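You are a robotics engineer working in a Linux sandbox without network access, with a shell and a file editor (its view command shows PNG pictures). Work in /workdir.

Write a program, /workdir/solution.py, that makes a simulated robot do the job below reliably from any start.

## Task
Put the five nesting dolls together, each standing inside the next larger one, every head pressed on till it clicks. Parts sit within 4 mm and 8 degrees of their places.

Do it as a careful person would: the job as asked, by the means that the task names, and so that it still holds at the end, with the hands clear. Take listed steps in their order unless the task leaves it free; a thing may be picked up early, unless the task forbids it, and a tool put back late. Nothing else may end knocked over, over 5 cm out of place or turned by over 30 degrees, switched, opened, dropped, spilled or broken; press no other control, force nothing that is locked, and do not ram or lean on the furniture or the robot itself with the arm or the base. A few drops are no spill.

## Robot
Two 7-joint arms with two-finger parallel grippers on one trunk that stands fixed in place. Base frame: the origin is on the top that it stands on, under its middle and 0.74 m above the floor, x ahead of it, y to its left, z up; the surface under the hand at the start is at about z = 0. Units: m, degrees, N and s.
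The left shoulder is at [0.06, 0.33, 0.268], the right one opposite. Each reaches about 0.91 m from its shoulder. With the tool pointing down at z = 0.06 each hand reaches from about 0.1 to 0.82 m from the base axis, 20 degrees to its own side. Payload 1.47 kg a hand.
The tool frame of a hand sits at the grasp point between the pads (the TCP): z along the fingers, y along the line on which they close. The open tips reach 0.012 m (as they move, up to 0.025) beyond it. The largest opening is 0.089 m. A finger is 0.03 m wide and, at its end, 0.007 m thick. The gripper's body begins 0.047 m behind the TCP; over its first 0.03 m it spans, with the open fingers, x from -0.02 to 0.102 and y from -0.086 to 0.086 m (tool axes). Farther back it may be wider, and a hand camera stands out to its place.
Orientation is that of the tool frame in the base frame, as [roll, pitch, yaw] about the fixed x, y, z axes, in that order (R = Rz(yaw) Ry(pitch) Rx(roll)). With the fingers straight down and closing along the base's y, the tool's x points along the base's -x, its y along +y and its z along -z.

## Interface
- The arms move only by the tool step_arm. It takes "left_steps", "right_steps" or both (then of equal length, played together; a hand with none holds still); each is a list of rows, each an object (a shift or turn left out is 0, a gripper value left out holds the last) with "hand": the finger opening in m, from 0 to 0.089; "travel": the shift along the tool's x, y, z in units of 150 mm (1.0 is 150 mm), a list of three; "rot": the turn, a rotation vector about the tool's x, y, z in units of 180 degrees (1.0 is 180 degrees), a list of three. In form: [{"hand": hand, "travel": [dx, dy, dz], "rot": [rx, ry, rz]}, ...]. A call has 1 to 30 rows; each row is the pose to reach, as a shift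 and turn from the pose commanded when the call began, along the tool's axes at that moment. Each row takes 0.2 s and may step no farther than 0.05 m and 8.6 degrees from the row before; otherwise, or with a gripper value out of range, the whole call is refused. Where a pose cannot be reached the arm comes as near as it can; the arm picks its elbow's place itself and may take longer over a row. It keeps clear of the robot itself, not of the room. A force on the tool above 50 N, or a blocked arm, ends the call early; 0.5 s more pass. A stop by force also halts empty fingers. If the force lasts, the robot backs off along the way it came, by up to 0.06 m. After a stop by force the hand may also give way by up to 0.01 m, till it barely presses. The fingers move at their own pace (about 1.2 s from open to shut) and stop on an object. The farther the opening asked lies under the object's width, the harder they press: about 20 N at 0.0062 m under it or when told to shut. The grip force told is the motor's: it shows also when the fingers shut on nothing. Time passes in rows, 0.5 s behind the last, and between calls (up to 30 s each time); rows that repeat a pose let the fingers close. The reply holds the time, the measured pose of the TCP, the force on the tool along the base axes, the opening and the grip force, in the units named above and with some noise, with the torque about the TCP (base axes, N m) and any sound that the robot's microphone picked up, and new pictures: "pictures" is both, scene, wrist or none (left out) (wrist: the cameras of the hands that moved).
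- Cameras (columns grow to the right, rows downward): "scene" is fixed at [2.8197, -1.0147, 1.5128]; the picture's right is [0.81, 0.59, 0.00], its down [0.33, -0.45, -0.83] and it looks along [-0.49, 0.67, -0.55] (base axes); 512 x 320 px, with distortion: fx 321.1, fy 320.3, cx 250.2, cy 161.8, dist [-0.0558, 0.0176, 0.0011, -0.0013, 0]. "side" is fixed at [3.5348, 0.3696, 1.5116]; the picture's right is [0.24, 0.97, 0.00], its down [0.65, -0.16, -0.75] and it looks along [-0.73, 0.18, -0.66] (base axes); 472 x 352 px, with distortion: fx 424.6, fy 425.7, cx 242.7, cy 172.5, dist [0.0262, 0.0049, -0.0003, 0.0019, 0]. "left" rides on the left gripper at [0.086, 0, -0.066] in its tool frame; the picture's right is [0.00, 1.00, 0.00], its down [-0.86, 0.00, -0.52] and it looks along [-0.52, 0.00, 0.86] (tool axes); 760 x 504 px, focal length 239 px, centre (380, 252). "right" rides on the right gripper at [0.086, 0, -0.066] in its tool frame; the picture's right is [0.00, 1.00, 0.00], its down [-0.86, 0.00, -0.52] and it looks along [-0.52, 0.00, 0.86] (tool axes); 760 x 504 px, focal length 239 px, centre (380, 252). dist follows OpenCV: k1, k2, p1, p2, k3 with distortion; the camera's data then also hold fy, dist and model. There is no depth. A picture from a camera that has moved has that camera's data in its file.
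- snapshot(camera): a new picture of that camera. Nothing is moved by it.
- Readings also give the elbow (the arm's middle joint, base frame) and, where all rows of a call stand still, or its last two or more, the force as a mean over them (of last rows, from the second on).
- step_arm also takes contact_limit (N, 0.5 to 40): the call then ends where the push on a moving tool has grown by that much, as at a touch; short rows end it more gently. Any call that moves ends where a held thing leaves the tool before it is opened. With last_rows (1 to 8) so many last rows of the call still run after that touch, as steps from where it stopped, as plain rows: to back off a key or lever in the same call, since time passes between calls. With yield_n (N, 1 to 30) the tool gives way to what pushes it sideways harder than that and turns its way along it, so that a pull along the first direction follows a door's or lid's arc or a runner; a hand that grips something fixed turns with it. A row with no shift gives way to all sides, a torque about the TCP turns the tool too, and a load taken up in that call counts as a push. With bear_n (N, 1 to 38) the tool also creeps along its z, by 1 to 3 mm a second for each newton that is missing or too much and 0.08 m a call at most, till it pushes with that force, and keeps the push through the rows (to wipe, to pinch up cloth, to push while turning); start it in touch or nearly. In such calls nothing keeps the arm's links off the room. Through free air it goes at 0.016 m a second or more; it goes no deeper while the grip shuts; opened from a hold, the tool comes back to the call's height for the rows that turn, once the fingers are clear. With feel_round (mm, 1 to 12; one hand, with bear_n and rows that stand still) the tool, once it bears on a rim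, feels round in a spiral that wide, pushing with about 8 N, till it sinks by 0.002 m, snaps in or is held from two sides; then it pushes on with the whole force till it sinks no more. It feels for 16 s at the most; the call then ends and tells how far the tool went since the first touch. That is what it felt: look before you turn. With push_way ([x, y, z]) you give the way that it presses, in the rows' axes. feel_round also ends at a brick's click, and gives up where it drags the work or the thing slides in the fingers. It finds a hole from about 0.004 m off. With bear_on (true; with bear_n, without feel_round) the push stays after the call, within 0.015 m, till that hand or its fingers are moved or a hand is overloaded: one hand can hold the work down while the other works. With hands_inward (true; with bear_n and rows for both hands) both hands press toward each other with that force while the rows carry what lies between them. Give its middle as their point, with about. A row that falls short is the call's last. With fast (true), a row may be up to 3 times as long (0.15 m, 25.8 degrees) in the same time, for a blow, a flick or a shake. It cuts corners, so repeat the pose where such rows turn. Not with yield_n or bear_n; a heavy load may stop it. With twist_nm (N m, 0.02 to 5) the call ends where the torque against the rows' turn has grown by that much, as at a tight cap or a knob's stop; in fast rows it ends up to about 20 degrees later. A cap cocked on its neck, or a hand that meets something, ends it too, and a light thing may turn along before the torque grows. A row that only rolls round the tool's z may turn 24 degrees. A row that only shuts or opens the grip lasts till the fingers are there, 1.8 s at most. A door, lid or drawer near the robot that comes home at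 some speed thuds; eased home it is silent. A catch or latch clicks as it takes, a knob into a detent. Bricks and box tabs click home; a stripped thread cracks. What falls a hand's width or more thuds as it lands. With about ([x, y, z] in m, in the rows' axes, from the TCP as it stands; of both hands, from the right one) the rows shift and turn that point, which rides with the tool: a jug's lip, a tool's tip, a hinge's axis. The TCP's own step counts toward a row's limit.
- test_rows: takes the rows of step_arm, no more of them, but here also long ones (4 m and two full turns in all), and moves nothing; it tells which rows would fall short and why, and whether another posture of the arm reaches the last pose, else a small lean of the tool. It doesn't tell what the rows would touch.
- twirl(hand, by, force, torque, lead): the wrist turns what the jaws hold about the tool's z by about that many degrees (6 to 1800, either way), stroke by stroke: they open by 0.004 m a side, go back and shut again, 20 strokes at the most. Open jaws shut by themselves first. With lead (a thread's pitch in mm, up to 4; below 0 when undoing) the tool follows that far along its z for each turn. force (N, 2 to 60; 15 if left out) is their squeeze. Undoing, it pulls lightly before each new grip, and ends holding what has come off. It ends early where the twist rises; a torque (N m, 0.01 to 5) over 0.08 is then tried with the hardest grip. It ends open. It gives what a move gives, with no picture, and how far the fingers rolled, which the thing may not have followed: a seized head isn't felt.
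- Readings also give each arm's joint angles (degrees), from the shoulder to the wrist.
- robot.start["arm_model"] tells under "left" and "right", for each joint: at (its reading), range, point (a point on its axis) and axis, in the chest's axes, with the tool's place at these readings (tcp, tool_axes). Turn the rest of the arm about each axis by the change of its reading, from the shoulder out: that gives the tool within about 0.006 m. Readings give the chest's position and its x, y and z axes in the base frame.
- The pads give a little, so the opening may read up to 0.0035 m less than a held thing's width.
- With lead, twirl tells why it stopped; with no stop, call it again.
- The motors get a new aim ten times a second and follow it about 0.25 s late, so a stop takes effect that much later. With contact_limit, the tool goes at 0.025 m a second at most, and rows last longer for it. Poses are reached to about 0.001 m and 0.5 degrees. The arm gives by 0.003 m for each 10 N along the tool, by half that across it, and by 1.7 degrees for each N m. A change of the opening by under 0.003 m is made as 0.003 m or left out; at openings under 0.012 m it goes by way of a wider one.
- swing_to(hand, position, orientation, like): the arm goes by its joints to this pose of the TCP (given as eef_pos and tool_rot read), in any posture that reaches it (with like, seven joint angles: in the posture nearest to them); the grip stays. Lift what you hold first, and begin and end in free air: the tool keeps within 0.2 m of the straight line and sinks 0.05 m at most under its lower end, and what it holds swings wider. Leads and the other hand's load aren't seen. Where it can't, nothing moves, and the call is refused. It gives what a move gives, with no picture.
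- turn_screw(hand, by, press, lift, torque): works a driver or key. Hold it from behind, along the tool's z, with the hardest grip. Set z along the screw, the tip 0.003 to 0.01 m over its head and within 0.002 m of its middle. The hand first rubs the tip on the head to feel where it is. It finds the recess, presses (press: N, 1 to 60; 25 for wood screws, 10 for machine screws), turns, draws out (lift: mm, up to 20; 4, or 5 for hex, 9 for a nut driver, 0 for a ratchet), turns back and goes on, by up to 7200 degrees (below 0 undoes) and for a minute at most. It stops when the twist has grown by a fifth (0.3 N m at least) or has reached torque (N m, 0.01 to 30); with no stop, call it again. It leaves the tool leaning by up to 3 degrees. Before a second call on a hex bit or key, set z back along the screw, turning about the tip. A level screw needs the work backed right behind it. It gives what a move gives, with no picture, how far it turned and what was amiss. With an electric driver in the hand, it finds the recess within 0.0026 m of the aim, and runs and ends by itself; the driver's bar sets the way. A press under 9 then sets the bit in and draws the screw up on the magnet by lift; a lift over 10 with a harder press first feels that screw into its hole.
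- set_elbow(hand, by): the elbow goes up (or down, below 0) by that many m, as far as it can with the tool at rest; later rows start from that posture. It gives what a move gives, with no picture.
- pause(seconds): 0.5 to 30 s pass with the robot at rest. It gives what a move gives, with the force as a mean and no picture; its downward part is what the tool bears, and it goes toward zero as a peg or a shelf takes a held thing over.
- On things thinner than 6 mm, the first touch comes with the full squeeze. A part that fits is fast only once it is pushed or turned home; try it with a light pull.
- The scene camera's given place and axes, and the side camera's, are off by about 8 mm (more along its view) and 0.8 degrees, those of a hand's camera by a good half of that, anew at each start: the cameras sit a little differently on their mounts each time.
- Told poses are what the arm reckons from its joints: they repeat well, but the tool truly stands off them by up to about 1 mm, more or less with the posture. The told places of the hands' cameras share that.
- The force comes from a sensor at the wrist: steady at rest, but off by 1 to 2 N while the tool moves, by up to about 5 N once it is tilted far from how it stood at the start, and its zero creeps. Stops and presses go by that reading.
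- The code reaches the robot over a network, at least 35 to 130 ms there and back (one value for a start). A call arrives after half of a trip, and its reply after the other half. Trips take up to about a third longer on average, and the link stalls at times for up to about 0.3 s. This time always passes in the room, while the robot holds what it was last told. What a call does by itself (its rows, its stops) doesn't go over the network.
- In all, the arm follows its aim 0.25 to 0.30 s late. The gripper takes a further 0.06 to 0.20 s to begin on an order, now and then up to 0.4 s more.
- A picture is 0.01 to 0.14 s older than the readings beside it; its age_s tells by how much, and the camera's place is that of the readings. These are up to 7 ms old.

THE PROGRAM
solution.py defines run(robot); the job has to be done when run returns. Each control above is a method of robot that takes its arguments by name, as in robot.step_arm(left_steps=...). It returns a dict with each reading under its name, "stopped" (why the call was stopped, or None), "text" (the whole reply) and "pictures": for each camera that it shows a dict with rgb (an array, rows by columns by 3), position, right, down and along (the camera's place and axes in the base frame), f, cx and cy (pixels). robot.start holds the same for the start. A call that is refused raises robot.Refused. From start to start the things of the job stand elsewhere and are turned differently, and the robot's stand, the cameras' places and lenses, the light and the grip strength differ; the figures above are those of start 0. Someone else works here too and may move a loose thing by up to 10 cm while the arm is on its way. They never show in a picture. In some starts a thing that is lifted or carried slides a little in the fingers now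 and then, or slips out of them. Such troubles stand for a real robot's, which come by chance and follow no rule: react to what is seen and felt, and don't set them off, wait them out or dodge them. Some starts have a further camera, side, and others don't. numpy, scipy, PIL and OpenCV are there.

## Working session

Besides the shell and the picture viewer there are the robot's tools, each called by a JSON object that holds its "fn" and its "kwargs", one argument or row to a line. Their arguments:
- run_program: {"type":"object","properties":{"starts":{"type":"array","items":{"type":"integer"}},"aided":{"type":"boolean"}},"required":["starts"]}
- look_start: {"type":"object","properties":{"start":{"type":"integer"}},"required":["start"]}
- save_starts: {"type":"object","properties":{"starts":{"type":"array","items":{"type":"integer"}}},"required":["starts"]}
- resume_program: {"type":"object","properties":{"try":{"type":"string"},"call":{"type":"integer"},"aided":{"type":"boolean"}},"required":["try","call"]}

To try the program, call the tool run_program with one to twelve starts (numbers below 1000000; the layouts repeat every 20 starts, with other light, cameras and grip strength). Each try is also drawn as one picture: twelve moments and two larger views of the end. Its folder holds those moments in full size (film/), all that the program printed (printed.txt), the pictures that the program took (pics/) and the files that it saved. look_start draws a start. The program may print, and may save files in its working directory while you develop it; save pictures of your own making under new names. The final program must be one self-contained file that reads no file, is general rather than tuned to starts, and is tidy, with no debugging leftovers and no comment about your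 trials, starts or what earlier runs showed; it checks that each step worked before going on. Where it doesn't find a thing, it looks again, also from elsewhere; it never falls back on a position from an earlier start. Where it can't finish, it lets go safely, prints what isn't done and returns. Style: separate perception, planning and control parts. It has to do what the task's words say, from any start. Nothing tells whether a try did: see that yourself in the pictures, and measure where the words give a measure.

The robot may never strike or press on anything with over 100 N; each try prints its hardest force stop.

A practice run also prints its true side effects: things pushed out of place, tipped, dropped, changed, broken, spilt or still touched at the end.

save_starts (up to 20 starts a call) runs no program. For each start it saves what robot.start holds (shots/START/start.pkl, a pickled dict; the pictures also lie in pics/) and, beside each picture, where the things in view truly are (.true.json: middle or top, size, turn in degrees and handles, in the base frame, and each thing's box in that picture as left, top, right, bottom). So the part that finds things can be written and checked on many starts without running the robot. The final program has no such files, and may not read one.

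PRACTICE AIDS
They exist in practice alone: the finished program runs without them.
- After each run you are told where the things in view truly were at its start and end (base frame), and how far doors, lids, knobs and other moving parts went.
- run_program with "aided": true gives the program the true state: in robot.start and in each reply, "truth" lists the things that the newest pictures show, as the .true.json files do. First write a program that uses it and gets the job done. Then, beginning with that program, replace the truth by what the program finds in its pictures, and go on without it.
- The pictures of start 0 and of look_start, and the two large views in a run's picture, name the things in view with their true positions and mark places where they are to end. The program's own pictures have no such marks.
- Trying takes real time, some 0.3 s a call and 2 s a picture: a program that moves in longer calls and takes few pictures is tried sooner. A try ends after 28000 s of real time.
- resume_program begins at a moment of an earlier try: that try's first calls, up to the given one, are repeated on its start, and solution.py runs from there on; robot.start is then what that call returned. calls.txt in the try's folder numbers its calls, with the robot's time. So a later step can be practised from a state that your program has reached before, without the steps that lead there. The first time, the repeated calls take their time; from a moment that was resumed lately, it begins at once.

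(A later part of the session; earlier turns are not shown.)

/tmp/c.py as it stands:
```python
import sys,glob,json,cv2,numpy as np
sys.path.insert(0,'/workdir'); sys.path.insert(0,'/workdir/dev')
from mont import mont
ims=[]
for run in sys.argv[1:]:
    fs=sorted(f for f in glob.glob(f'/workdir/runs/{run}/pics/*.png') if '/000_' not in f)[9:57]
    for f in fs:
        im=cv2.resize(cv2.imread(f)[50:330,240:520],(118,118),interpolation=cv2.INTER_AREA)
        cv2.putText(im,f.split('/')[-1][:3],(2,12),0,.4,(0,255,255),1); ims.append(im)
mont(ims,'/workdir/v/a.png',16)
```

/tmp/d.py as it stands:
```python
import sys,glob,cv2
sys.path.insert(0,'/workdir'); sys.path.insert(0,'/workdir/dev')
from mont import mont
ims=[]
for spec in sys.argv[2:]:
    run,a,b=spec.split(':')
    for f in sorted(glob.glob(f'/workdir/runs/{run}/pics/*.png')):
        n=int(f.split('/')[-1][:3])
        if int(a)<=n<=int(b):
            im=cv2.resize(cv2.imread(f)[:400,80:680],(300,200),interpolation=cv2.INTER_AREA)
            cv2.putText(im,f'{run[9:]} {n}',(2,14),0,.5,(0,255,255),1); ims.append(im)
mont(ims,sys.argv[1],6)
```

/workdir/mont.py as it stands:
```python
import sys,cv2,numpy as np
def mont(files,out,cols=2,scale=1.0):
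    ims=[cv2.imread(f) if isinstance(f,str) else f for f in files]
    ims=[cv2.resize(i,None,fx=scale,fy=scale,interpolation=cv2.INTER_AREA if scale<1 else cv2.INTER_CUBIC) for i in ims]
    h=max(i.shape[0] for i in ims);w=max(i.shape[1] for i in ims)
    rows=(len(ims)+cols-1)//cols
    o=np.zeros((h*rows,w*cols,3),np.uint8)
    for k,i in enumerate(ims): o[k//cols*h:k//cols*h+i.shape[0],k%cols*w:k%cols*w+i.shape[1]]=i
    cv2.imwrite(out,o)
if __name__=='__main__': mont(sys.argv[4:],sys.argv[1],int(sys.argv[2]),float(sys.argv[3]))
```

{"fn": "run_program", "kwargs": {
  "starts": [130730,241951,352172,463393,574614,685835,796056,807277,918498,129719]
}}

```text
start 130730: the program ran to its end; ended at 437 s after 308 calls; force stops 0; side effects: none; picture: runs/025_start130730/film.png
truly, at the start (base frame, m): red doll skirt middle [0.352, 0.004, 0.036], turned 27.0 degrees; blue doll skirt middle [0.226, -0.088, 0.029], turned 106.0 degrees; green doll skirt middle [0.575, 0.245, 0.017], turned 168.0 degrees; yellow doll skirt middle [0.339, -0.136, 0.02], turned 107.0 degrees; orange baby doll middle [0.37, -0.098, 0.022], turned -63.0 degrees; yellow doll head middle [0.485, -0.028, 0.019], turned -127.0 degrees; green doll head middle [0.294, -0.056, 0.027], turned 134.0 degrees; blue doll head middle [0.429, 0.115, 0.034], turned 65.0 degrees; red doll head middle [0.667, 0.085, 0.036], turned -153.0 degrees; brown work board middle [0.378, 0.032, 0.004], turned 45.0 degrees
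truly, at the end (base frame, m): red doll skirt middle [0.352, 0.004, 0.036], turned 27.0 degrees; blue doll skirt middle [0.352, 0.004, 0.033], turned 137.0 degrees; blue doll head middle [0.352, 0.004, 0.078], turned 51.0 degrees; red doll head middle [0.352, 0.004, 0.095], turned -180.0 degrees; brown work board middle [0.378, 0.032, 0.004], turned 45.0 degrees
All five dolls are nested and every head has clicked on.

start 241951: the program ran to its end; ended at 524 s after 357 calls; force stops 0; side effects: none; picture: runs/025_start241951/film.png
truly, at the start (base frame, m): red doll skirt middle [0.499, -0.024, 0.033], turned 65.0 degrees; blue doll skirt middle [0.301, -0.018, 0.029], turned -130.0 degrees; green doll skirt middle [0.577, 0.181, 0.024], turned -150.0 degrees; yellow doll skirt middle [0.386, -0.102, 0.02], turned 120.0 degrees; orange baby doll middle [0.443, 0.029, 0.022], turned -173.0 degrees; yellow doll head middle [0.395, -0.033, 0.021], turned -142.0 degrees; green doll head middle [0.289, -0.189, 0.027], turned 165.0 degrees; blue doll head middle [0.421, 0.145, 0.034], turned 55.0 degrees; red doll head middle [0.616, 0.067, 0.039], turned -101.0 degrees; brown work board middle [0.378, 0.032, 0.004], turned 45.0 degrees
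truly, at the end (base frame, m): red doll skirt middle [0.461, 0.01, 0.036], turned 53.0 degrees; blue doll skirt middle [0.461, 0.01, 0.033], turned -119.0 degrees; green doll head middle [0.461, 0.011, 0.064], turned 177.0 degrees; blue doll head middle [0.461, 0.01, 0.078], turned 37.0 degrees; red doll head middle [0.461, 0.01, 0.095], turned -118.0 degrees; brown work board middle [0.378, 0.032, 0.004], turned 45.0 degrees
All five dolls are nested and every head has clicked on.

start 352172: the program ran to its end; ended at 506 s after 361 calls; force stops 0; side effects: none; picture: runs/025_start352172/film.png
truly, at the start (base frame, m): red doll skirt middle [0.263, 0.006, 0.036], turned -20.0 degrees; blue doll skirt middle [0.354, -0.074, 0.029], turned -23.0 degrees; green doll skirt middle [0.136, 0.207, 0.021], turned 111.0 degrees; yellow doll skirt middle [0.206, 0.109, 0.02], turned 128.0 degrees; orange baby doll middle [0.269, 0.146, 0.022], turned -113.0 degrees; yellow doll head middle [0.47, -0.041, 0.021], turned -32.0 degrees; green doll head middle [0.551, -0.114, 0.023], turned -85.0 degrees; blue doll head middle [0.328, 0.078, 0.034], turned -129.0 degrees; red doll head middle [0.209, 0.25, 0.039], turned -138.0 degrees; brown work board middle [0.286, -0.011, 0.004], turned 135.0 degrees
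truly, at the end (base frame, m): red doll skirt middle [0.263, 0.006, 0.036], turned -20.0 degrees; blue doll skirt middle [0.264, 0.006, 0.033], turned -9.0 degrees; green doll skirt middle [0.264, 0.006, 0.032], turned -143.0 degrees; yellow doll skirt middle [0.263, 0.006, 0.032], turned 97.0 degrees; orange baby doll middle [0.263, 0.006, 0.038], turned -126.0 degrees; yellow doll head middle [0.263, 0.006, 0.053], turned -17.0 degrees; green doll head middle [0.264, 0.006, 0.064], turned -46.0 degrees; blue doll head middle [0.264, 0.006, 0.078], turned -130.0 degrees; red doll head middle [0.263, 0.006, 0.095], turned -97.0 degrees; brown work board middle [0.286, -0.011, 0.004], turned 135.0 degrees
All five dolls are nested and every head has clicked on.

start 463393: the program ran to its end; ended at 452 s after 327 calls; force stops 0; side effects: none; picture: runs/025_start463393/film.png
truly, at the start (base frame, m): red doll skirt middle [0.403, -0.092, 0.036], turned 171.0 degrees; blue doll skirt middle [0.491, -0.301, 0.029], turned 135.0 degrees; green doll skirt middle [0.285, 0.15, 0.021], turned -10.0 degrees; yellow doll skirt middle [0.549, -0.161, 0.02], turned 23.0 degrees; orange baby doll middle [0.477, -0.143, 0.022], turned -136.0 degrees; yellow doll head middle [0.44, -0.207, 0.021], turned -128.0 degrees; green doll head middle [0.553, -0.252, 0.027], turned -29.0 degrees; blue doll head middle [0.373, 0.049, 0.034], turned -60.0 degrees; red doll head middle [0.249, 0.035, 0.043], turned 107.0 degrees; brown work board middle [0.392, -0.117, 0.004], turned 135.0 degrees
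truly, at the end (base frame, m): red doll skirt middle [0.403, -0.092, 0.036], turned 171.0 degrees; blue doll skirt middle [0.403, -0.093, 0.033], turned 164.0 degrees; green doll skirt middle [0.402, -0.092, 0.032], turned -46.0 degrees; yellow doll skirt middle [0.401, -0.091, 0.032], turned 37.0 degrees; orange baby doll middle [0.401, -0.09, 0.038], turned -136.0 degrees; yellow doll head middle [0.401, -0.091, 0.053], turned -114.0 degrees; green doll head middle [0.402, -0.092, 0.064], turned -15.0 degrees; blue doll head middle [0.403, -0.093, 0.078], turned -76.0 degrees; red doll head middle [0.403, -0.092, 0.095], turned 76.0 degrees; brown work board middle [0.392, -0.117, 0.004], turned 135.0 degrees
All five dolls are nested and every head has clicked on.

start 574614: the program ran to its end; ended at 476 s after 346 calls; force stops 0; side effects: none; picture: runs/025_start574614/film.png
truly, at the start (base frame, m): red doll skirt middle [0.323, -0.056, 0.036], turned -142.0 degrees; blue doll skirt middle [0.458, -0.012, 0.027], turned 160.0 degrees; green doll skirt middle [0.283, 0.159, 0.022], turned 146.0 degrees; yellow doll skirt middle [0.487, -0.079, 0.02], turned 171.0 degrees; orange baby doll middle [0.258, -0.005, 0.022], turned 54.0 degrees; yellow doll head middle [0.596, -0.212, 0.018], turned 129.0 degrees; green doll head middle [0.534, -0.187, 0.027], turned 160.0 degrees; blue doll head middle [0.469, -0.153, 0.034], turned 38.0 degrees; red doll head middle [0.247, 0.069, 0.043], turned -33.0 degrees; brown work board middle [0.357, -0.081, 0.004], turned 135.0 degrees
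truly, at the end (base frame, m): red doll skirt middle [0.324, -0.056, 0.036], turned -142.0 degrees; blue doll skirt middle [0.324, -0.056, 0.033], turned 162.0 degrees; green doll skirt middle [0.322, -0.055, 0.032], turned 135.0 degrees; yellow doll skirt middle [0.322, -0.055, 0.032], turned -171.0 degrees; orange baby doll middle [0.322, -0.055, 0.038], turned 36.0 degrees; yellow doll head middle [0.322, -0.055, 0.053], turned 173.0 degrees; green doll head middle [0.322, -0.055, 0.064], turned -169.0 degrees; blue doll head middle [0.324, -0.056, 0.078], turned 54.0 degrees; red doll head middle [0.324, -0.056, 0.095], turned -47.0 degrees; brown work board middle [0.357, -0.081, 0.004], turned 135.0 degrees
All five dolls are nested and every head has clicked on.

start 685835: the program ran to its end; ended at 486 s after 348 calls; force stops 0; side effects: none; picture: runs/025_start685835/film.png
truly, at the start (base frame, m): red doll skirt middle [0.4, -0.091, 0.036], turned 42.0 degrees; blue doll skirt middle [0.308, -0.069, 0.029], turned 171.0 degrees; green doll skirt middle [0.484, 0.246, 0.024], turned 161.0 degrees; yellow doll skirt middle [0.17, -0.129, 0.016], turned 36.0 degrees; orange baby doll middle [0.415, 0.012, 0.022], turned -88.0 degrees; yellow doll head middle [0.417, 0.092, 0.021], turned 11.0 degrees; green doll head middle [0.318, -0.194, 0.026], turned 64.0 degrees; blue doll head middle [0.465, 0.149, 0.034], turned -92.0 degrees; red doll head middle [0.657, 0.168, 0.036], turned -104.0 degrees; brown work board middle [0.378, 0.032, 0.004], turned 45.0 degrees
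truly, at the end (base frame, m): red doll skirt middle [0.394, -0.058, 0.036], turned 42.0 degrees; blue doll skirt middle [0.394, -0.058, 0.033], turned -174.0 degrees; green doll skirt middle [0.393, -0.057, 0.032], turned 131.0 degrees; yellow doll skirt middle [0.393, -0.058, 0.032], turned 67.0 degrees; orange baby doll middle [0.393, -0.057, 0.038], turned -90.0 degrees; yellow doll head middle [0.393, -0.058, 0.053], turned 0.0 degrees; green doll head middle [0.393, -0.057, 0.064], turned 82.0 degrees; blue doll head middle [0.394, -0.058, 0.078], turned -107.0 degrees; red doll head middle [0.394, -0.058, 0.095], turned -134.0 degrees; brown work board middle [0.378, 0.032, 0.004], turned 45.0 degrees
All five dolls are nested and every head has clicked on.

start 796056: the program ran to its end; ended at 515 s after 359 calls; force stops 0; side effects: none; picture: runs/025_start796056/film.png
truly, at the start (base frame, m): red doll skirt middle [0.206, -0.083, 0.036], turned 141.0 degrees; blue doll skirt middle [0.453, -0.357, 0.027], turned 27.0 degrees; green doll skirt middle [0.175, 0.051, 0.024], turned 155.0 degrees; yellow doll skirt middle [0.327, -0.209, 0.02], turned 142.0 degrees; orange baby doll middle [0.37, -0.12, 0.022], turned -5.0 degrees; yellow doll head middle [0.39, -0.238, 0.021], turned 41.0 degrees; green doll head middle [0.47, -0.243, 0.027], turned -27.0 degrees; blue doll head middle [0.274, 0.006, 0.034], turned 28.0 degrees; red doll head middle [0.11, -0.011, 0.043], turned -119.0 degrees; brown work board middle [0.286, -0.152, 0.004], turned 135.0 degrees
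truly, at the end (base frame, m): red doll skirt middle [0.206, -0.082, 0.036], turned 141.0 degrees; blue doll skirt middle [0.207, -0.081, 0.033], turned 100.0 degrees; green doll skirt middle [0.207, -0.081, 0.032], turned 141.0 degrees; yellow doll skirt middle [0.207, -0.082, 0.032], turned 173.0 degrees; orange baby doll middle [0.208, -0.082, 0.038], turned -30.0 degrees; yellow doll head middle [0.207, -0.082, 0.053], turned 86.0 degrees; green doll head middle [0.207, -0.081, 0.064], turned 18.0 degrees; blue doll head middle [0.207, -0.081, 0.078], turned 28.0 degrees; red doll head middle [0.206, -0.082, 0.095], turned -59.0 degrees; brown work board middle [0.286, -0.152, 0.004], turned 135.0 degrees
Looking again: things have moved round the orange doll.
All five dolls are nested and every head has clicked on.

start 807277: the program ran to its end; ended at 612 s after 440 calls; force stops 0; side effects: none; picture: runs/025_start807277/film.png
truly, at the start (base frame, m): red doll skirt middle [0.322, -0.054, 0.036], turned 175.0 degrees; blue doll skirt middle [0.136, -0.174, 0.029], turned 148.0 degrees; green doll skirt middle [0.471, 0.21, 0.017], turned 99.0 degrees; yellow doll skirt middle [0.255, -0.131, 0.02], turned -140.0 degrees; orange baby doll middle [0.364, -0.119, 0.022], turned 10.0 degrees; green doll head middle [0.274, -0.196, 0.027], turned -168.0 degrees; blue doll head middle [0.442, 0.039, 0.034], turned 171.0 degrees; red doll head middle [0.555, 0.014, 0.039], turned -112.0 degrees; brown work board middle [0.308, -0.039, 0.004], turned 45.0 degrees
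truly, at the end (base frame, m): red doll skirt middle [0.321, -0.055, 0.036], turned 175.0 degrees; green doll skirt middle [0.321, -0.056, 0.032], turned 52.0 degrees; green doll head middle [0.321, -0.056, 0.064], turned -155.0 degrees; blue doll head middle [0.322, -0.056, 0.078], turned 135.0 degrees; red doll head middle [0.321, -0.055, 0.095], turned -3.0 degrees; brown work board middle [0.308, -0.039, 0.004], turned 45.0 degrees
Looking again: the green doll slipped out of the fingers.
Looking again: the red head slipped out of the fingers.
All five dolls are nested and every head has clicked on.

start 918498: the program ran to its end; ended at 481 s after 352 calls; force stops 0; side effects: none; picture: runs/025_start918498/film.png
truly, at the start (base frame, m): red doll skirt middle [0.393, -0.095, 0.036], turned 78.0 degrees; blue doll skirt middle [0.565, -0.313, 0.027], turned 39.0 degrees; green doll skirt middle [0.321, 0.106, 0.024], turned 144.0 degrees; yellow doll skirt middle [0.496, -0.243, 0.02], turned -90.0 degrees; orange baby doll middle [0.444, 0.005, 0.015], turned -124.0 degrees; yellow doll head middle [0.451, -0.188, 0.021], turned -65.0 degrees; green doll head middle [0.494, -0.079, 0.027], turned -133.0 degrees; blue doll head middle [0.32, 0.01, 0.034], turned -27.0 degrees; red doll head middle [0.209, -0.018, 0.043], turned 120.0 degrees; brown work board middle [0.392, -0.117, 0.004], turned 135.0 degrees
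truly, at the end (base frame, m): red doll skirt middle [0.394, -0.095, 0.036], turned 78.0 degrees; blue doll skirt middle [0.394, -0.095, 0.033], turned 31.0 degrees; green doll skirt middle [0.394, -0.095, 0.032], turned 114.0 degrees; yellow doll skirt middle [0.394, -0.095, 0.032], turned -74.0 degrees; orange baby doll middle [0.394, -0.096, 0.038], turned -134.0 degrees; yellow doll head middle [0.394, -0.095, 0.053], turned -45.0 degrees; green doll head middle [0.394, -0.095, 0.064], turned -134.0 degrees; blue doll head middle [0.394, -0.095, 0.078], turned -56.0 degrees; red doll head middle [0.394, -0.095, 0.095], turned 90.0 degrees; brown work board middle [0.392, -0.117, 0.004], turned 135.0 degrees
Looking again: things have moved round the blue skirt.
All five dolls are nested and every head has clicked on.

start 129719: the program ran to its end; ended at 486 s after 348 calls; force stops 0; side effects: none; picture: runs/025_start129719/film.png
truly, at the start (base frame, m): red doll skirt middle [0.289, 0.096, 0.036], turned 154.0 degrees; blue doll skirt middle [0.555, -0.128, 0.029], turned -87.0 degrees; yellow doll skirt middle [0.525, -0.23, 0.02], turned 2.0 degrees; orange baby doll middle [0.402, -0.115, 0.022], turned -50.0 degrees; yellow doll head middle [0.58, -0.209, 0.021], turned 148.0 degrees; green doll head middle [0.298, -0.013, 0.027], turned -113.0 degrees; blue doll head middle [0.397, -0.018, 0.034], turned -73.0 degrees; red doll head middle [0.198, 0.066, 0.043], turned 130.0 degrees; brown work board middle [0.357, -0.081, 0.004], turned 135.0 degrees
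truly, at the end (base frame, m): red doll skirt middle [0.289, 0.096, 0.036], turned 153.0 degrees; blue doll skirt middle [0.289, 0.097, 0.033], turned -43.0 degrees; yellow doll skirt middle [0.289, 0.097, 0.032], turned 49.0 degrees; orange baby doll middle [0.289, 0.097, 0.038], turned -12.0 degrees; yellow doll head middle [0.289, 0.097, 0.053], turned -167.0 degrees; green doll head middle [0.289, 0.097, 0.064], turned -108.0 degrees; blue doll head middle [0.289, 0.097, 0.078], turned -59.0 degrees; red doll head middle [0.289, 0.096, 0.095], turned 111.0 degrees; brown work board middle [0.357, -0.081, 0.004], turned 135.0 degrees
All five dolls are nested and every head has clicked on.
```

```bash
cd /workdir; cp solution.py dev/final_v3.py; ./py /tmp/c.py 025_start130730 025_start241951 025_start807277 025_start129719; ./py /tmp/d.py v/b.png 025_start796056:40:100 025_start918498:160:260; for r in 025_start796056 025_start807277 025_start918498; do ls runs/$r/pics/*.png | sed 's/.*\///; s/_.*//' | sort -n | tr '\n' ' '; echo; done
```

```text
000 000 000 000 008 011 015 019 024 027 031 034 038 042 046 052 055 063 072 076 079 083 086 092 096 103 110 112 121 124 130 133 140 147 149 157 160 166 169 175 182 185 194 197 202 205 212 220 222 230 233 240 247 254 257 263 266 272 280 282 291 294 299 302 308 316 318 326 329 334 337 343 350 352 361 364 369 372 379 385 387 395 398 
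000 000 000 000 008 011 015 020 024 027 031 034 038 042 046 052 055 063 070 072 082 085 091 094 103 110 118 121 126 130 135 142 144 153 156 161 165 170 178 180 189 192 198 201 207 215 217 225 228 234 237 242 256 259 263 266 269 274 278 284 292 294 302 305 311 314 320 328 330 337 340 346 349 354 360 363 371 374 379 383 389 402 406 409 412 415 420 423 432 439 447 450 455 458 463 470 472 479 482 
000 000 000 000 008 011 015 019 023 027 031 034 038 043 046 052 056 063 070 073 083 086 092 095 102 109 111 120 123 131 137 145 149 154 157 164 172 174 183 186 192 195 201 208 210 218 221 229 237 241 244 247 250 256 259 265 273 275 284 287 292 295 301 309 311 319 322 327 330 336 343 345 354 357 362 365 371 378 380 387 391 
```

View /workdir/v/a.png

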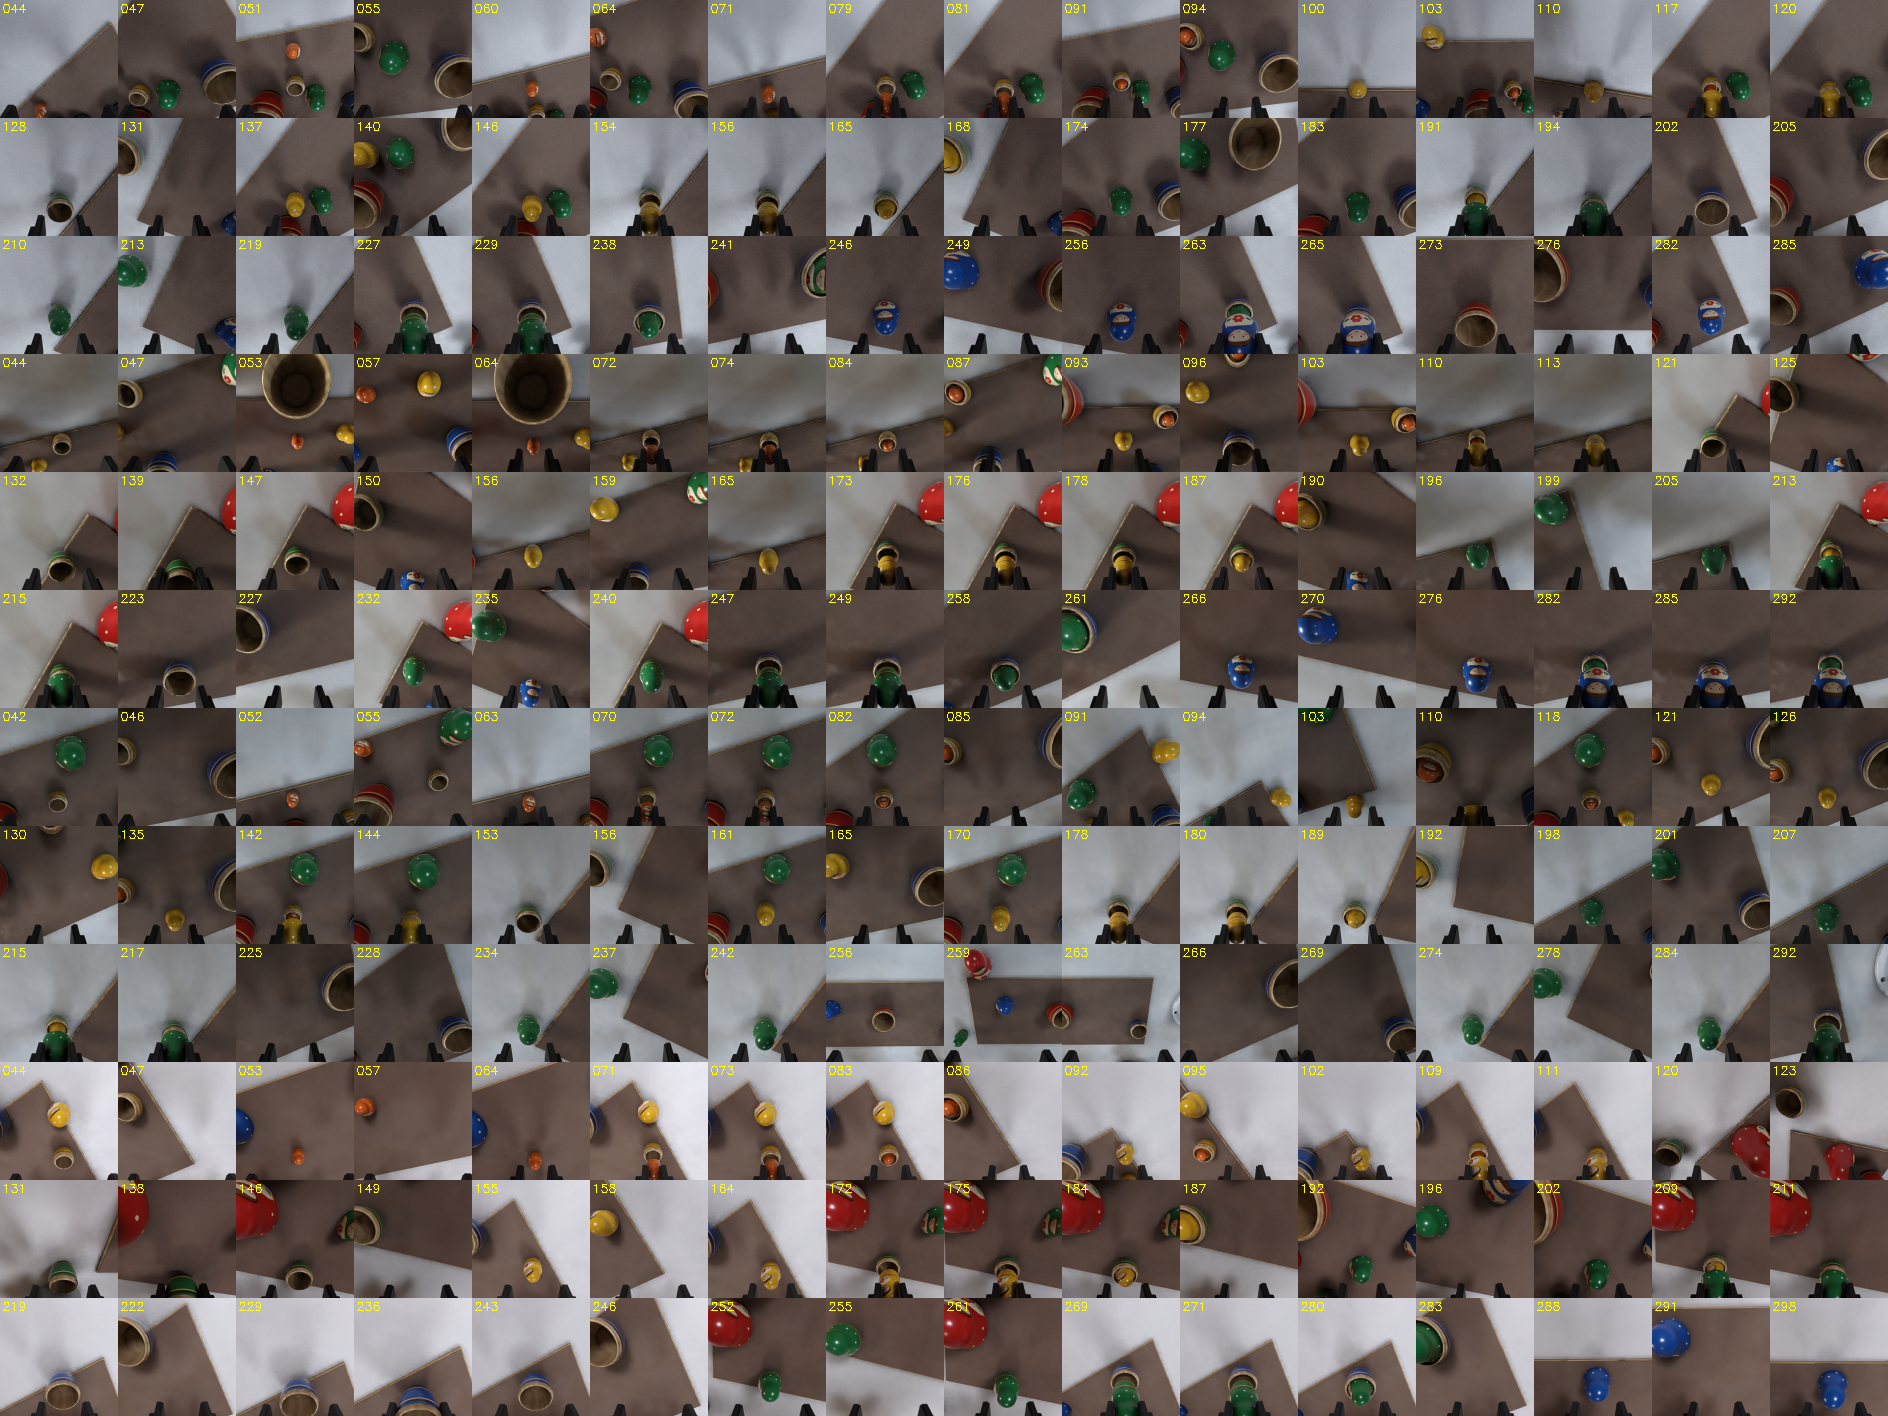

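View /workdir/v/b.png

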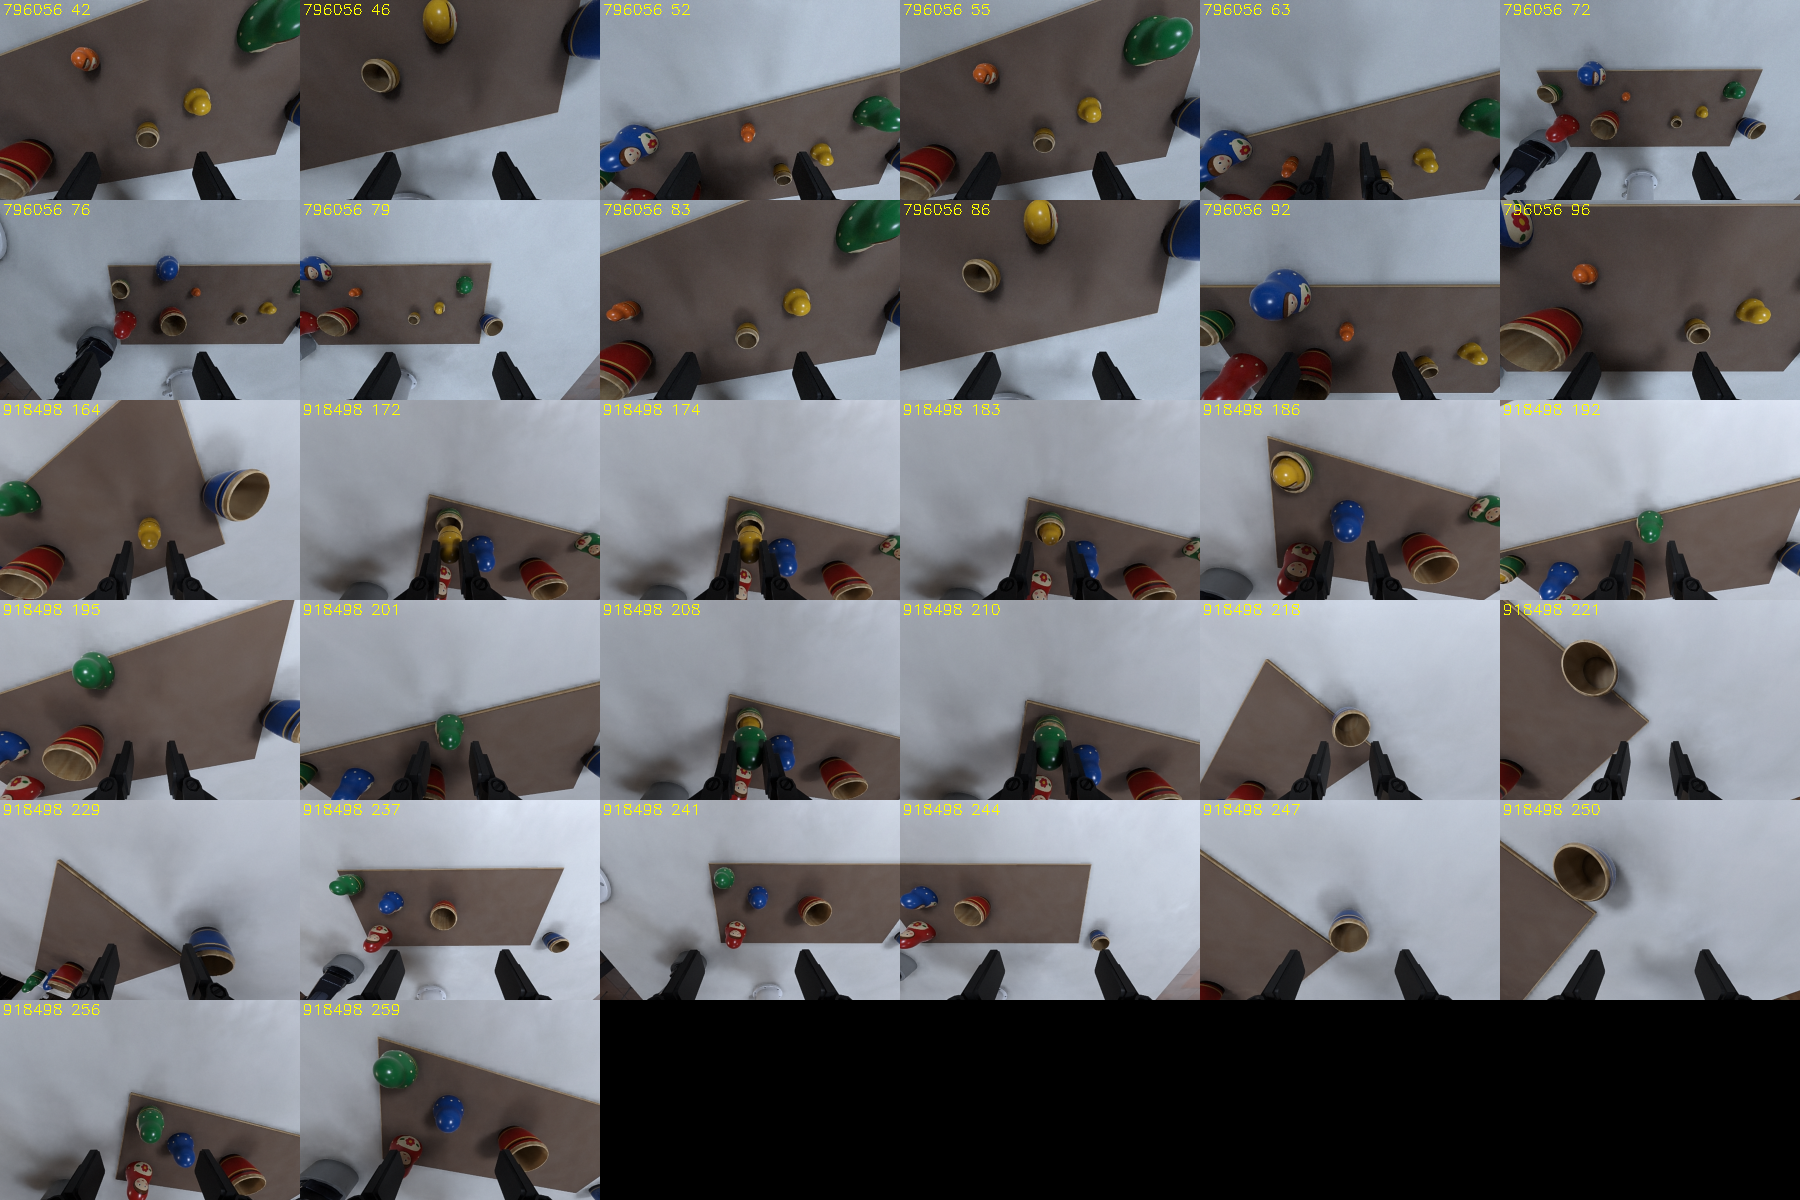

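{"fn": "run_program", "kwargs": {
  "starts": [220460,331681,442802,553023,664244,775465,886686,997807,108028,219249]
}}

```text
start 220460: the program ran to its end; ended at 450 s after 326 calls; force stops 0; side effects: none; picture: runs/026_start220460/film.png
truly, at the start (base frame, m): red doll skirt middle [0.424, -0.115, 0.036], turned -128.0 degrees; blue doll skirt middle [0.515, -0.23, 0.029], turned 115.0 degrees; green doll skirt middle [0.17, 0.17, 0.017], turned -95.0 degrees; yellow doll skirt middle [0.466, 0.003, 0.014], turned 140.0 degrees; orange baby doll middle [0.323, 0.084, 0.022], turned 115.0 degrees; yellow doll head middle [0.363, -0.079, 0.021], turned 29.0 degrees; green doll head middle [0.55, -0.129, 0.027], turned 40.0 degrees; blue doll head middle [0.27, -0.007, 0.034], turned -84.0 degrees; red doll head middle [0.109, 0.052, 0.04], turned -61.0 degrees; brown work board middle [0.357, -0.081, 0.004], turned 135.0 degrees
truly, at the end (base frame, m): red doll skirt middle [0.424, -0.115, 0.036], turned -128.0 degrees; blue doll skirt middle [0.424, -0.115, 0.033], turned 131.0 degrees; green doll skirt middle [0.424, -0.115, 0.032], turned -140.0 degrees; yellow doll skirt middle [0.425, -0.115, 0.032], turned 135.0 degrees; orange baby doll middle [0.426, -0.116, 0.038], turned 81.0 degrees; yellow doll head middle [0.425, -0.115, 0.053], turned 60.0 degrees; green doll head middle [0.424, -0.115, 0.064], turned 55.0 degrees; blue doll head middle [0.424, -0.115, 0.078], turned -114.0 degrees; red doll head middle [0.424, -0.115, 0.095], turned -76.0 degrees; brown work board middle [0.357, -0.081, 0.004], turned 135.0 degrees
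All five dolls are nested and every head has clicked on.

start 331681: the program ran to its end; ended at 594 s after 410 calls; force stops 0; side effects: none; picture: runs/026_start331681/film.png
truly, at the start (base frame, m): red doll skirt middle [0.478, -0.033, 0.034], turned -18.0 degrees; blue doll skirt middle [0.577, -0.263, 0.029], turned -99.0 degrees; green doll skirt middle [0.289, 0.123, 0.024], turned -47.0 degrees; yellow doll skirt middle [0.406, -0.156, 0.02], turned -158.0 degrees; orange baby doll middle [0.528, -0.103, 0.022], turned -112.0 degrees; yellow doll head middle [0.642, -0.195, 0.018], turned -135.0 degrees; green doll head middle [0.477, -0.202, 0.027], turned -155.0 degrees; blue doll head middle [0.293, -0.047, 0.034], turned -87.0 degrees; red doll head middle [0.133, 0.096, 0.036], turned 53.0 degrees; brown work board middle [0.392, -0.117, 0.004], turned 135.0 degrees
truly, at the end (base frame, m): red doll skirt middle [0.445, -0.063, 0.036], turned -16.0 degrees; blue doll skirt middle [0.445, -0.063, 0.033], turned -68.0 degrees; green doll skirt middle [0.445, -0.063, 0.032], turned -76.0 degrees; yellow doll skirt middle [0.446, -0.063, 0.032], turned -156.0 degrees; orange baby doll middle [0.446, -0.063, 0.038], turned -105.0 degrees; yellow doll head middle [0.446, -0.063, 0.053], turned -117.0 degrees; green doll head middle [0.445, -0.063, 0.064], turned -146.0 degrees; blue doll head middle [0.445, -0.063, 0.078], turned -102.0 degrees; red doll head middle [0.445, -0.063, 0.095], turned 12.0 degrees; brown work board middle [0.392, -0.117, 0.004], turned 135.0 degrees
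Looking again: the green head slipped out of the fingers.
All five dolls are nested and every head has clicked on.

start 442802: the program ran to its end; ended at 518 s after 374 calls; force stops 0; side effects: none; picture: runs/026_start442802/film.png
truly, at the start (base frame, m): red doll skirt middle [0.365, -0.115, 0.036], turned 8.0 degrees; blue doll skirt middle [0.431, -0.228, 0.029], turned -135.0 degrees; green doll skirt middle [0.134, -0.014, 0.024], turned 111.0 degrees; yellow doll skirt middle [0.265, 0.003, 0.02], turned 35.0 degrees; orange baby doll middle [0.274, -0.085, 0.022], turned 129.0 degrees; yellow doll head middle [0.416, -0.063, 0.021], turned 64.0 degrees; green doll head middle [0.557, -0.219, 0.027], turned -147.0 degrees; blue doll head middle [0.228, -0.048, 0.034], turned 65.0 degrees; red doll head middle [0.277, 0.11, 0.04], turned 61.0 degrees; brown work board middle [0.322, -0.117, 0.004], turned 135.0 degrees
truly, at the end (base frame, m): red doll skirt middle [0.365, -0.115, 0.036], turned 9.0 degrees; blue doll skirt middle [0.365, -0.114, 0.033], turned -119.0 degrees; green doll skirt middle [0.365, -0.114, 0.032], turned 127.0 degrees; yellow doll skirt middle [0.364, -0.114, 0.032], turned 6.0 degrees; orange baby doll middle [0.365, -0.114, 0.038], turned 109.0 degrees; yellow doll head middle [0.364, -0.114, 0.053], turned 66.0 degrees; green doll head middle [0.365, -0.114, 0.064], turned -135.0 degrees; blue doll head middle [0.365, -0.114, 0.078], turned -164.0 degrees; red doll head middle [0.365, -0.115, 0.095], turned 32.0 degrees; brown work board middle [0.322, -0.117, 0.004], turned 135.0 degrees
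Looking again: the blue head slipped out of the fingers.
All five dolls are nested and every head has clicked on.

start 553023: the program ran to its end; ended at 589 s after 400 calls; force stops 0; side effects: none; picture: runs/026_start553023/film.png
truly, at the start (base frame, m): red doll skirt middle [0.337, -0.015, 0.036], turned -67.0 degrees; blue doll skirt middle [0.413, -0.168, 0.029], turned -114.0 degrees; green doll skirt middle [0.093, 0.14, 0.017], turned 91.0 degrees; yellow doll skirt middle [0.33, 0.114, 0.016], turned 85.0 degrees; orange baby doll middle [0.38, -0.061, 0.022], turned 130.0 degrees; yellow doll head middle [0.36, -0.129, 0.021], turned 41.0 degrees; green doll head middle [0.505, -0.062, 0.025], turned -49.0 degrees; blue doll head middle [0.242, 0.086, 0.034], turned -90.0 degrees; red doll head middle [0.138, 0.053, 0.043], turned 120.0 degrees; brown work board middle [0.322, -0.046, 0.004], turned 135.0 degrees
truly, at the end (base frame, m): red doll skirt middle [0.338, -0.015, 0.036], turned -67.0 degrees; blue doll skirt middle [0.338, -0.016, 0.033], turned -99.0 degrees; green doll skirt middle [0.338, -0.016, 0.032], turned 82.0 degrees; yellow doll skirt middle [0.338, -0.016, 0.032], turned 90.0 degrees; orange baby doll middle [0.338, -0.017, 0.038], turned -129.0 degrees; yellow doll head middle [0.338, -0.016, 0.053], turned 112.0 degrees; green doll head middle [0.338, -0.016, 0.064], turned -1.0 degrees; blue doll head middle [0.338, -0.016, 0.078], turned -105.0 degrees; red doll head middle [0.338, -0.015, 0.095], turned 120.0 degrees; brown work board middle [0.322, -0.046, 0.004], turned 135.0 degrees
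Looking again: the yellow doll slipped out of the fingers.
Looking again: the green head slipped out of the fingers.
All five dolls are nested and every head has clicked on.

start 664244: the program ran to its end; ended at 451 s after 304 calls; force stops 0; side effects: none; picture: runs/026_start664244/film.png
truly, at the start (base frame, m): red doll skirt middle [0.321, 0.013, 0.036], turned 79.0 degrees; blue doll skirt middle [0.491, -0.301, 0.029], turned 135.0 degrees; green doll skirt middle [0.348, 0.216, 0.017], turned 155.0 degrees; yellow doll skirt middle [0.467, -0.146, 0.02], turned -77.0 degrees; orange baby doll middle [0.383, -0.045, 0.022], turned 169.0 degrees; yellow doll head middle [0.594, -0.28, 0.019], turned 22.0 degrees; green doll head middle [0.592, -0.151, 0.026], turned 133.0 degrees; blue doll head middle [0.279, -0.074, 0.034], turned 145.0 degrees; red doll head middle [0.119, 0.006, 0.036], turned 145.0 degrees; brown work board middle [0.392, -0.117, 0.004], turned 135.0 degrees
truly, at the end (base frame, m): red doll skirt middle [0.321, 0.013, 0.036], turned 82.0 degrees; blue doll skirt middle [0.322, 0.013, 0.033], turned -161.0 degrees; green doll skirt middle [0.322, 0.015, 0.032], turned 160.0 degrees; yellow doll skirt middle [0.323, 0.014, 0.032], turned -43.0 degrees; orange baby doll middle [0.323, 0.014, 0.038], turned -169.0 degrees; yellow doll head middle [0.323, 0.014, 0.053], turned 81.0 degrees; green doll head middle [0.322, 0.015, 0.064], turned 169.0 degrees; blue doll head middle [0.322, 0.014, 0.078], turned 165.0 degrees; red doll head middle [0.321, 0.013, 0.095], turned -167.0 degrees; brown work board middle [0.392, -0.117, 0.004], turned 135.0 degrees
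All five dolls are nested and every head has clicked on.

start 775465: the program ran to its end; ended at 463 s after 301 calls; force stops 0; side effects: none; picture: runs/026_start775465/film.png
truly, at the start (base frame, m): red doll skirt middle [0.349, -0.006, 0.036], turned -115.0 degrees; blue doll skirt middle [0.194, -0.067, 0.029], turned 45.0 degrees; green doll skirt middle [0.657, 0.176, 0.017], turned -10.0 degrees; yellow doll skirt middle [0.292, -0.052, 0.02], turned -179.0 degrees; orange baby doll middle [0.425, -0.034, 0.022], turned 126.0 degrees; yellow doll head middle [0.41, 0.101, 0.021], turned 180.0 degrees; green doll head middle [0.275, -0.232, 0.023], turned 20.0 degrees; blue doll head middle [0.468, 0.067, 0.034], turned -152.0 degrees; red doll head middle [0.525, 0.14, 0.043], turned 4.0 degrees; brown work board middle [0.378, 0.032, 0.004], turned 45.0 degrees
truly, at the end (base frame, m): red doll skirt middle [0.348, -0.007, 0.036], turned -116.0 degrees; blue doll skirt middle [0.349, -0.007, 0.033], turned 75.0 degrees; green doll skirt middle [0.349, -0.008, 0.032], turned -41.0 degrees; yellow doll skirt middle [0.349, -0.007, 0.032], turned -119.0 degrees; orange baby doll middle [0.349, -0.007, 0.038], turned 180.0 degrees; yellow doll head middle [0.349, -0.007, 0.053], turned 164.0 degrees; green doll head middle [0.349, -0.008, 0.064], turned 41.0 degrees; blue doll head middle [0.349, -0.007, 0.078], turned -167.0 degrees; red doll head middle [0.348, -0.007, 0.095], turned -27.0 degrees; brown work board middle [0.378, 0.032, 0.004], turned 45.0 degrees
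All five dolls are nested and every head has clicked on.

start 886686: the program ran to its end; ended at 616 s after 440 calls; force stops 0; side effects: none; picture: runs/026_start886686/film.png
truly, at the start (base frame, m): red doll skirt middle [0.412, -0.1, 0.036], turned 7.0 degrees; blue doll skirt middle [0.456, -0.336, 0.029], turned 135.0 degrees; green doll skirt middle [0.259, 0.071, 0.024], turned 171.0 degrees; yellow doll skirt middle [0.601, -0.204, 0.014], turned -40.0 degrees; orange baby doll middle [0.286, -0.016, 0.022], turned -39.0 degrees; yellow doll head middle [0.551, -0.287, 0.021], turned 119.0 degrees; green doll head middle [0.329, 0.02, 0.027], turned 121.0 degrees; blue doll head middle [0.244, -0.11, 0.034], turned 145.0 degrees; red doll head middle [0.13, 0.011, 0.039], turned -127.0 degrees; brown work board middle [0.357, -0.152, 0.004], turned 135.0 degrees
truly, at the end (base frame, m): red doll skirt middle [0.412, -0.1, 0.036], turned 7.0 degrees; blue doll skirt middle [0.412, -0.099, 0.033], turned -94.0 degrees; green doll skirt middle [0.411, -0.1, 0.032], turned -118.0 degrees; yellow doll skirt middle [0.409, -0.1, 0.032], turned 67.0 degrees; orange baby doll middle [0.407, -0.101, 0.038], turned 36.0 degrees; yellow doll head middle [0.409, -0.1, 0.053], turned -99.0 degrees; green doll head middle [0.411, -0.1, 0.064], turned -168.0 degrees; blue doll head middle [0.412, -0.099, 0.078], turned -122.0 degrees; red doll head middle [0.412, -0.1, 0.095], turned -30.0 degrees; brown work board middle [0.357, -0.152, 0.004], turned 135.0 degrees
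Looking again: the blue head slipped out of the fingers.
Looking again: the blue doll slipped out of the fingers.
Looking again: the arm was stopped on its way.
All five dolls are nested and every head has clicked on.

start 997807: the program ran to its end; ended at 676 s after 496 calls; force stops 0; side effects: none; picture: runs/026_start997807/film.png
truly, at the start (base frame, m): red doll skirt middle [0.316, 0.049, 0.036], turned -17.0 degrees; blue doll skirt middle [0.395, -0.15, 0.029], turned 32.0 degrees; green doll skirt middle [0.202, 0.224, 0.024], turned -100.0 degrees; yellow doll skirt middle [0.261, -0.004, 0.02], turned -156.0 degrees; orange baby doll middle [0.302, 0.174, 0.009], turned 138.0 degrees; yellow doll head middle [0.439, -0.033, 0.021], turned -133.0 degrees; green doll head middle [0.339, -0.095, 0.027], turned 10.0 degrees; blue doll head middle [0.198, 0.076, 0.034], turned 67.0 degrees; red doll head middle [0.06, 0.191, 0.036], turned -126.0 degrees; brown work board middle [0.286, -0.011, 0.004], turned 135.0 degrees
truly, at the end (base frame, m): red doll skirt middle [0.369, 0.012, 0.036], turned -31.0 degrees; blue doll skirt middle [0.37, 0.012, 0.033], turned 47.0 degrees; green doll skirt middle [0.369, 0.012, 0.032], turned -130.0 degrees; yellow doll skirt middle [0.368, 0.011, 0.032], turned -172.0 degrees; orange baby doll middle [0.368, 0.011, 0.038], turned -104.0 degrees; yellow doll head middle [0.368, 0.011, 0.053], turned -120.0 degrees; green doll head middle [0.369, 0.012, 0.064], turned 10.0 degrees; blue doll head middle [0.37, 0.012, 0.078], turned 37.0 degrees; red doll head middle [0.369, 0.012, 0.095], turned 139.0 degrees; brown work board middle [0.286, -0.011, 0.004], turned 135.0 degrees
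Looking again: the yellow head slipped out of the fingers.
All five dolls are nested and every head has clicked on.

start 108028: the program ran to its end; ended at 444 s after 304 calls; force stops 0; side effects: none; picture: runs/026_start108028/film.png
truly, at the start (base frame, m): red doll skirt middle [0.43, -0.113, 0.036], turned 50.0 degrees; blue doll skirt middle [0.581, -0.193, 0.029], turned -81.0 degrees; green doll skirt middle [0.186, 0.111, 0.017], turned 107.0 degrees; yellow doll skirt middle [0.491, -0.198, 0.02], turned 112.0 degrees; orange baby doll middle [0.314, -0.003, 0.022], turned -89.0 degrees; yellow doll head middle [0.573, -0.301, 0.019], turned 6.0 degrees; green doll head middle [0.534, -0.244, 0.027], turned -133.0 degrees; blue doll head middle [0.386, 0.059, 0.033], turned -47.0 degrees; red doll head middle [0.329, 0.118, 0.041], turned 48.0 degrees; brown work board middle [0.392, -0.117, 0.004], turned 135.0 degrees
truly, at the end (base frame, m): red doll skirt middle [0.431, -0.113, 0.036], turned 49.0 degrees; blue doll skirt middle [0.431, -0.114, 0.033], turned -66.0 degrees; green doll skirt middle [0.432, -0.114, 0.032], turned 62.0 degrees; yellow doll skirt middle [0.432, -0.115, 0.032], turned 127.0 degrees; orange baby doll middle [0.431, -0.115, 0.038], turned -105.0 degrees; yellow doll head middle [0.432, -0.115, 0.053], turned 30.0 degrees; green doll head middle [0.432, -0.114, 0.064], turned -118.0 degrees; blue doll head middle [0.431, -0.114, 0.078], turned -61.0 degrees; red doll head middle [0.431, -0.113, 0.095], turned 18.0 degrees; brown work board middle [0.392, -0.117, 0.004], turned 135.0 degrees
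All five dolls are nested and every head has clicked on.

start 219249: the program ran to its end; ended at 1997 s after 1297 calls; force stops 3, the hardest at 57 N; side effects: none; picture: runs/026_start219249/film.png
truly, at the start (base frame, m): red doll skirt middle [0.499, 0.036, 0.036], turned 158.0 degrees; blue doll skirt middle [0.194, -0.067, 0.029], turned 45.0 degrees; green doll skirt middle [0.677, 0.194, 0.017], turned -31.0 degrees; yellow doll skirt middle [0.379, -0.048, 0.02], turned 3.0 degrees; orange baby doll middle [0.343, -0.081, 0.022], turned 97.0 degrees; yellow doll head middle [0.407, -0.129, 0.011], turned 30.0 degrees; green doll head middle [0.203, -0.168, 0.024], turned 145.0 degrees; blue doll head middle [0.431, 0.086, 0.034], turned 62.0 degrees; red doll head middle [0.549, 0.13, 0.043], turned 145.0 degrees; brown work board middle [0.378, 0.032, 0.004], turned 45.0 degrees
truly, at the end (base frame, m): red doll skirt middle [0.5, 0.034, 0.036], turned 161.0 degrees; blue doll skirt middle [0.501, 0.035, 0.033], turned 92.0 degrees; green doll skirt middle [0.501, 0.035, 0.032], turned -44.0 degrees; yellow doll skirt middle [0.501, 0.036, 0.032], turned 20.0 degrees; orange baby doll middle [0.501, 0.036, 0.038], turned 108.0 degrees; yellow doll head middle [0.501, 0.036, 0.053], turned 78.0 degrees; green doll head middle [0.501, 0.035, 0.064], turned -150.0 degrees; blue doll head middle [0.501, 0.035, 0.078], turned 64.0 degrees; red doll head middle [0.5, 0.034, 0.095], turned 133.0 degrees; brown work board middle [0.378, 0.032, 0.004], turned 45.0 degrees
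Looking again: the red skirt doesn't stay where it was seen.
Looking again: the red skirt doesn't stay where it was seen.
Looking again: the red skirt doesn't stay where it was seen.
Looking again: the red skirt doesn't stay where it was seen.
Looking again: the red skirt doesn't stay where it was seen.
Looking again: the red skirt doesn't stay where it was seen.
Looking again: the red skirt doesn't stay where it was seen.
Looking again: the red skirt doesn't stay where it was seen.
Looking again: the red skirt doesn't stay where it was seen.
Looking again: the red skirt doesn't stay where it was seen.
Looking again: the red skirt doesn't stay where it was seen.
Looking again: the arm was stopped on its way.
Looking again: the arm was stopped on its way.
Looking again: the arm was stopped on its way.
Looking again: the red skirt doesn't stay where it was seen.
Looking again: the red skirt doesn't stay where it was seen.
All five dolls are nested and every head has clicked on.
```

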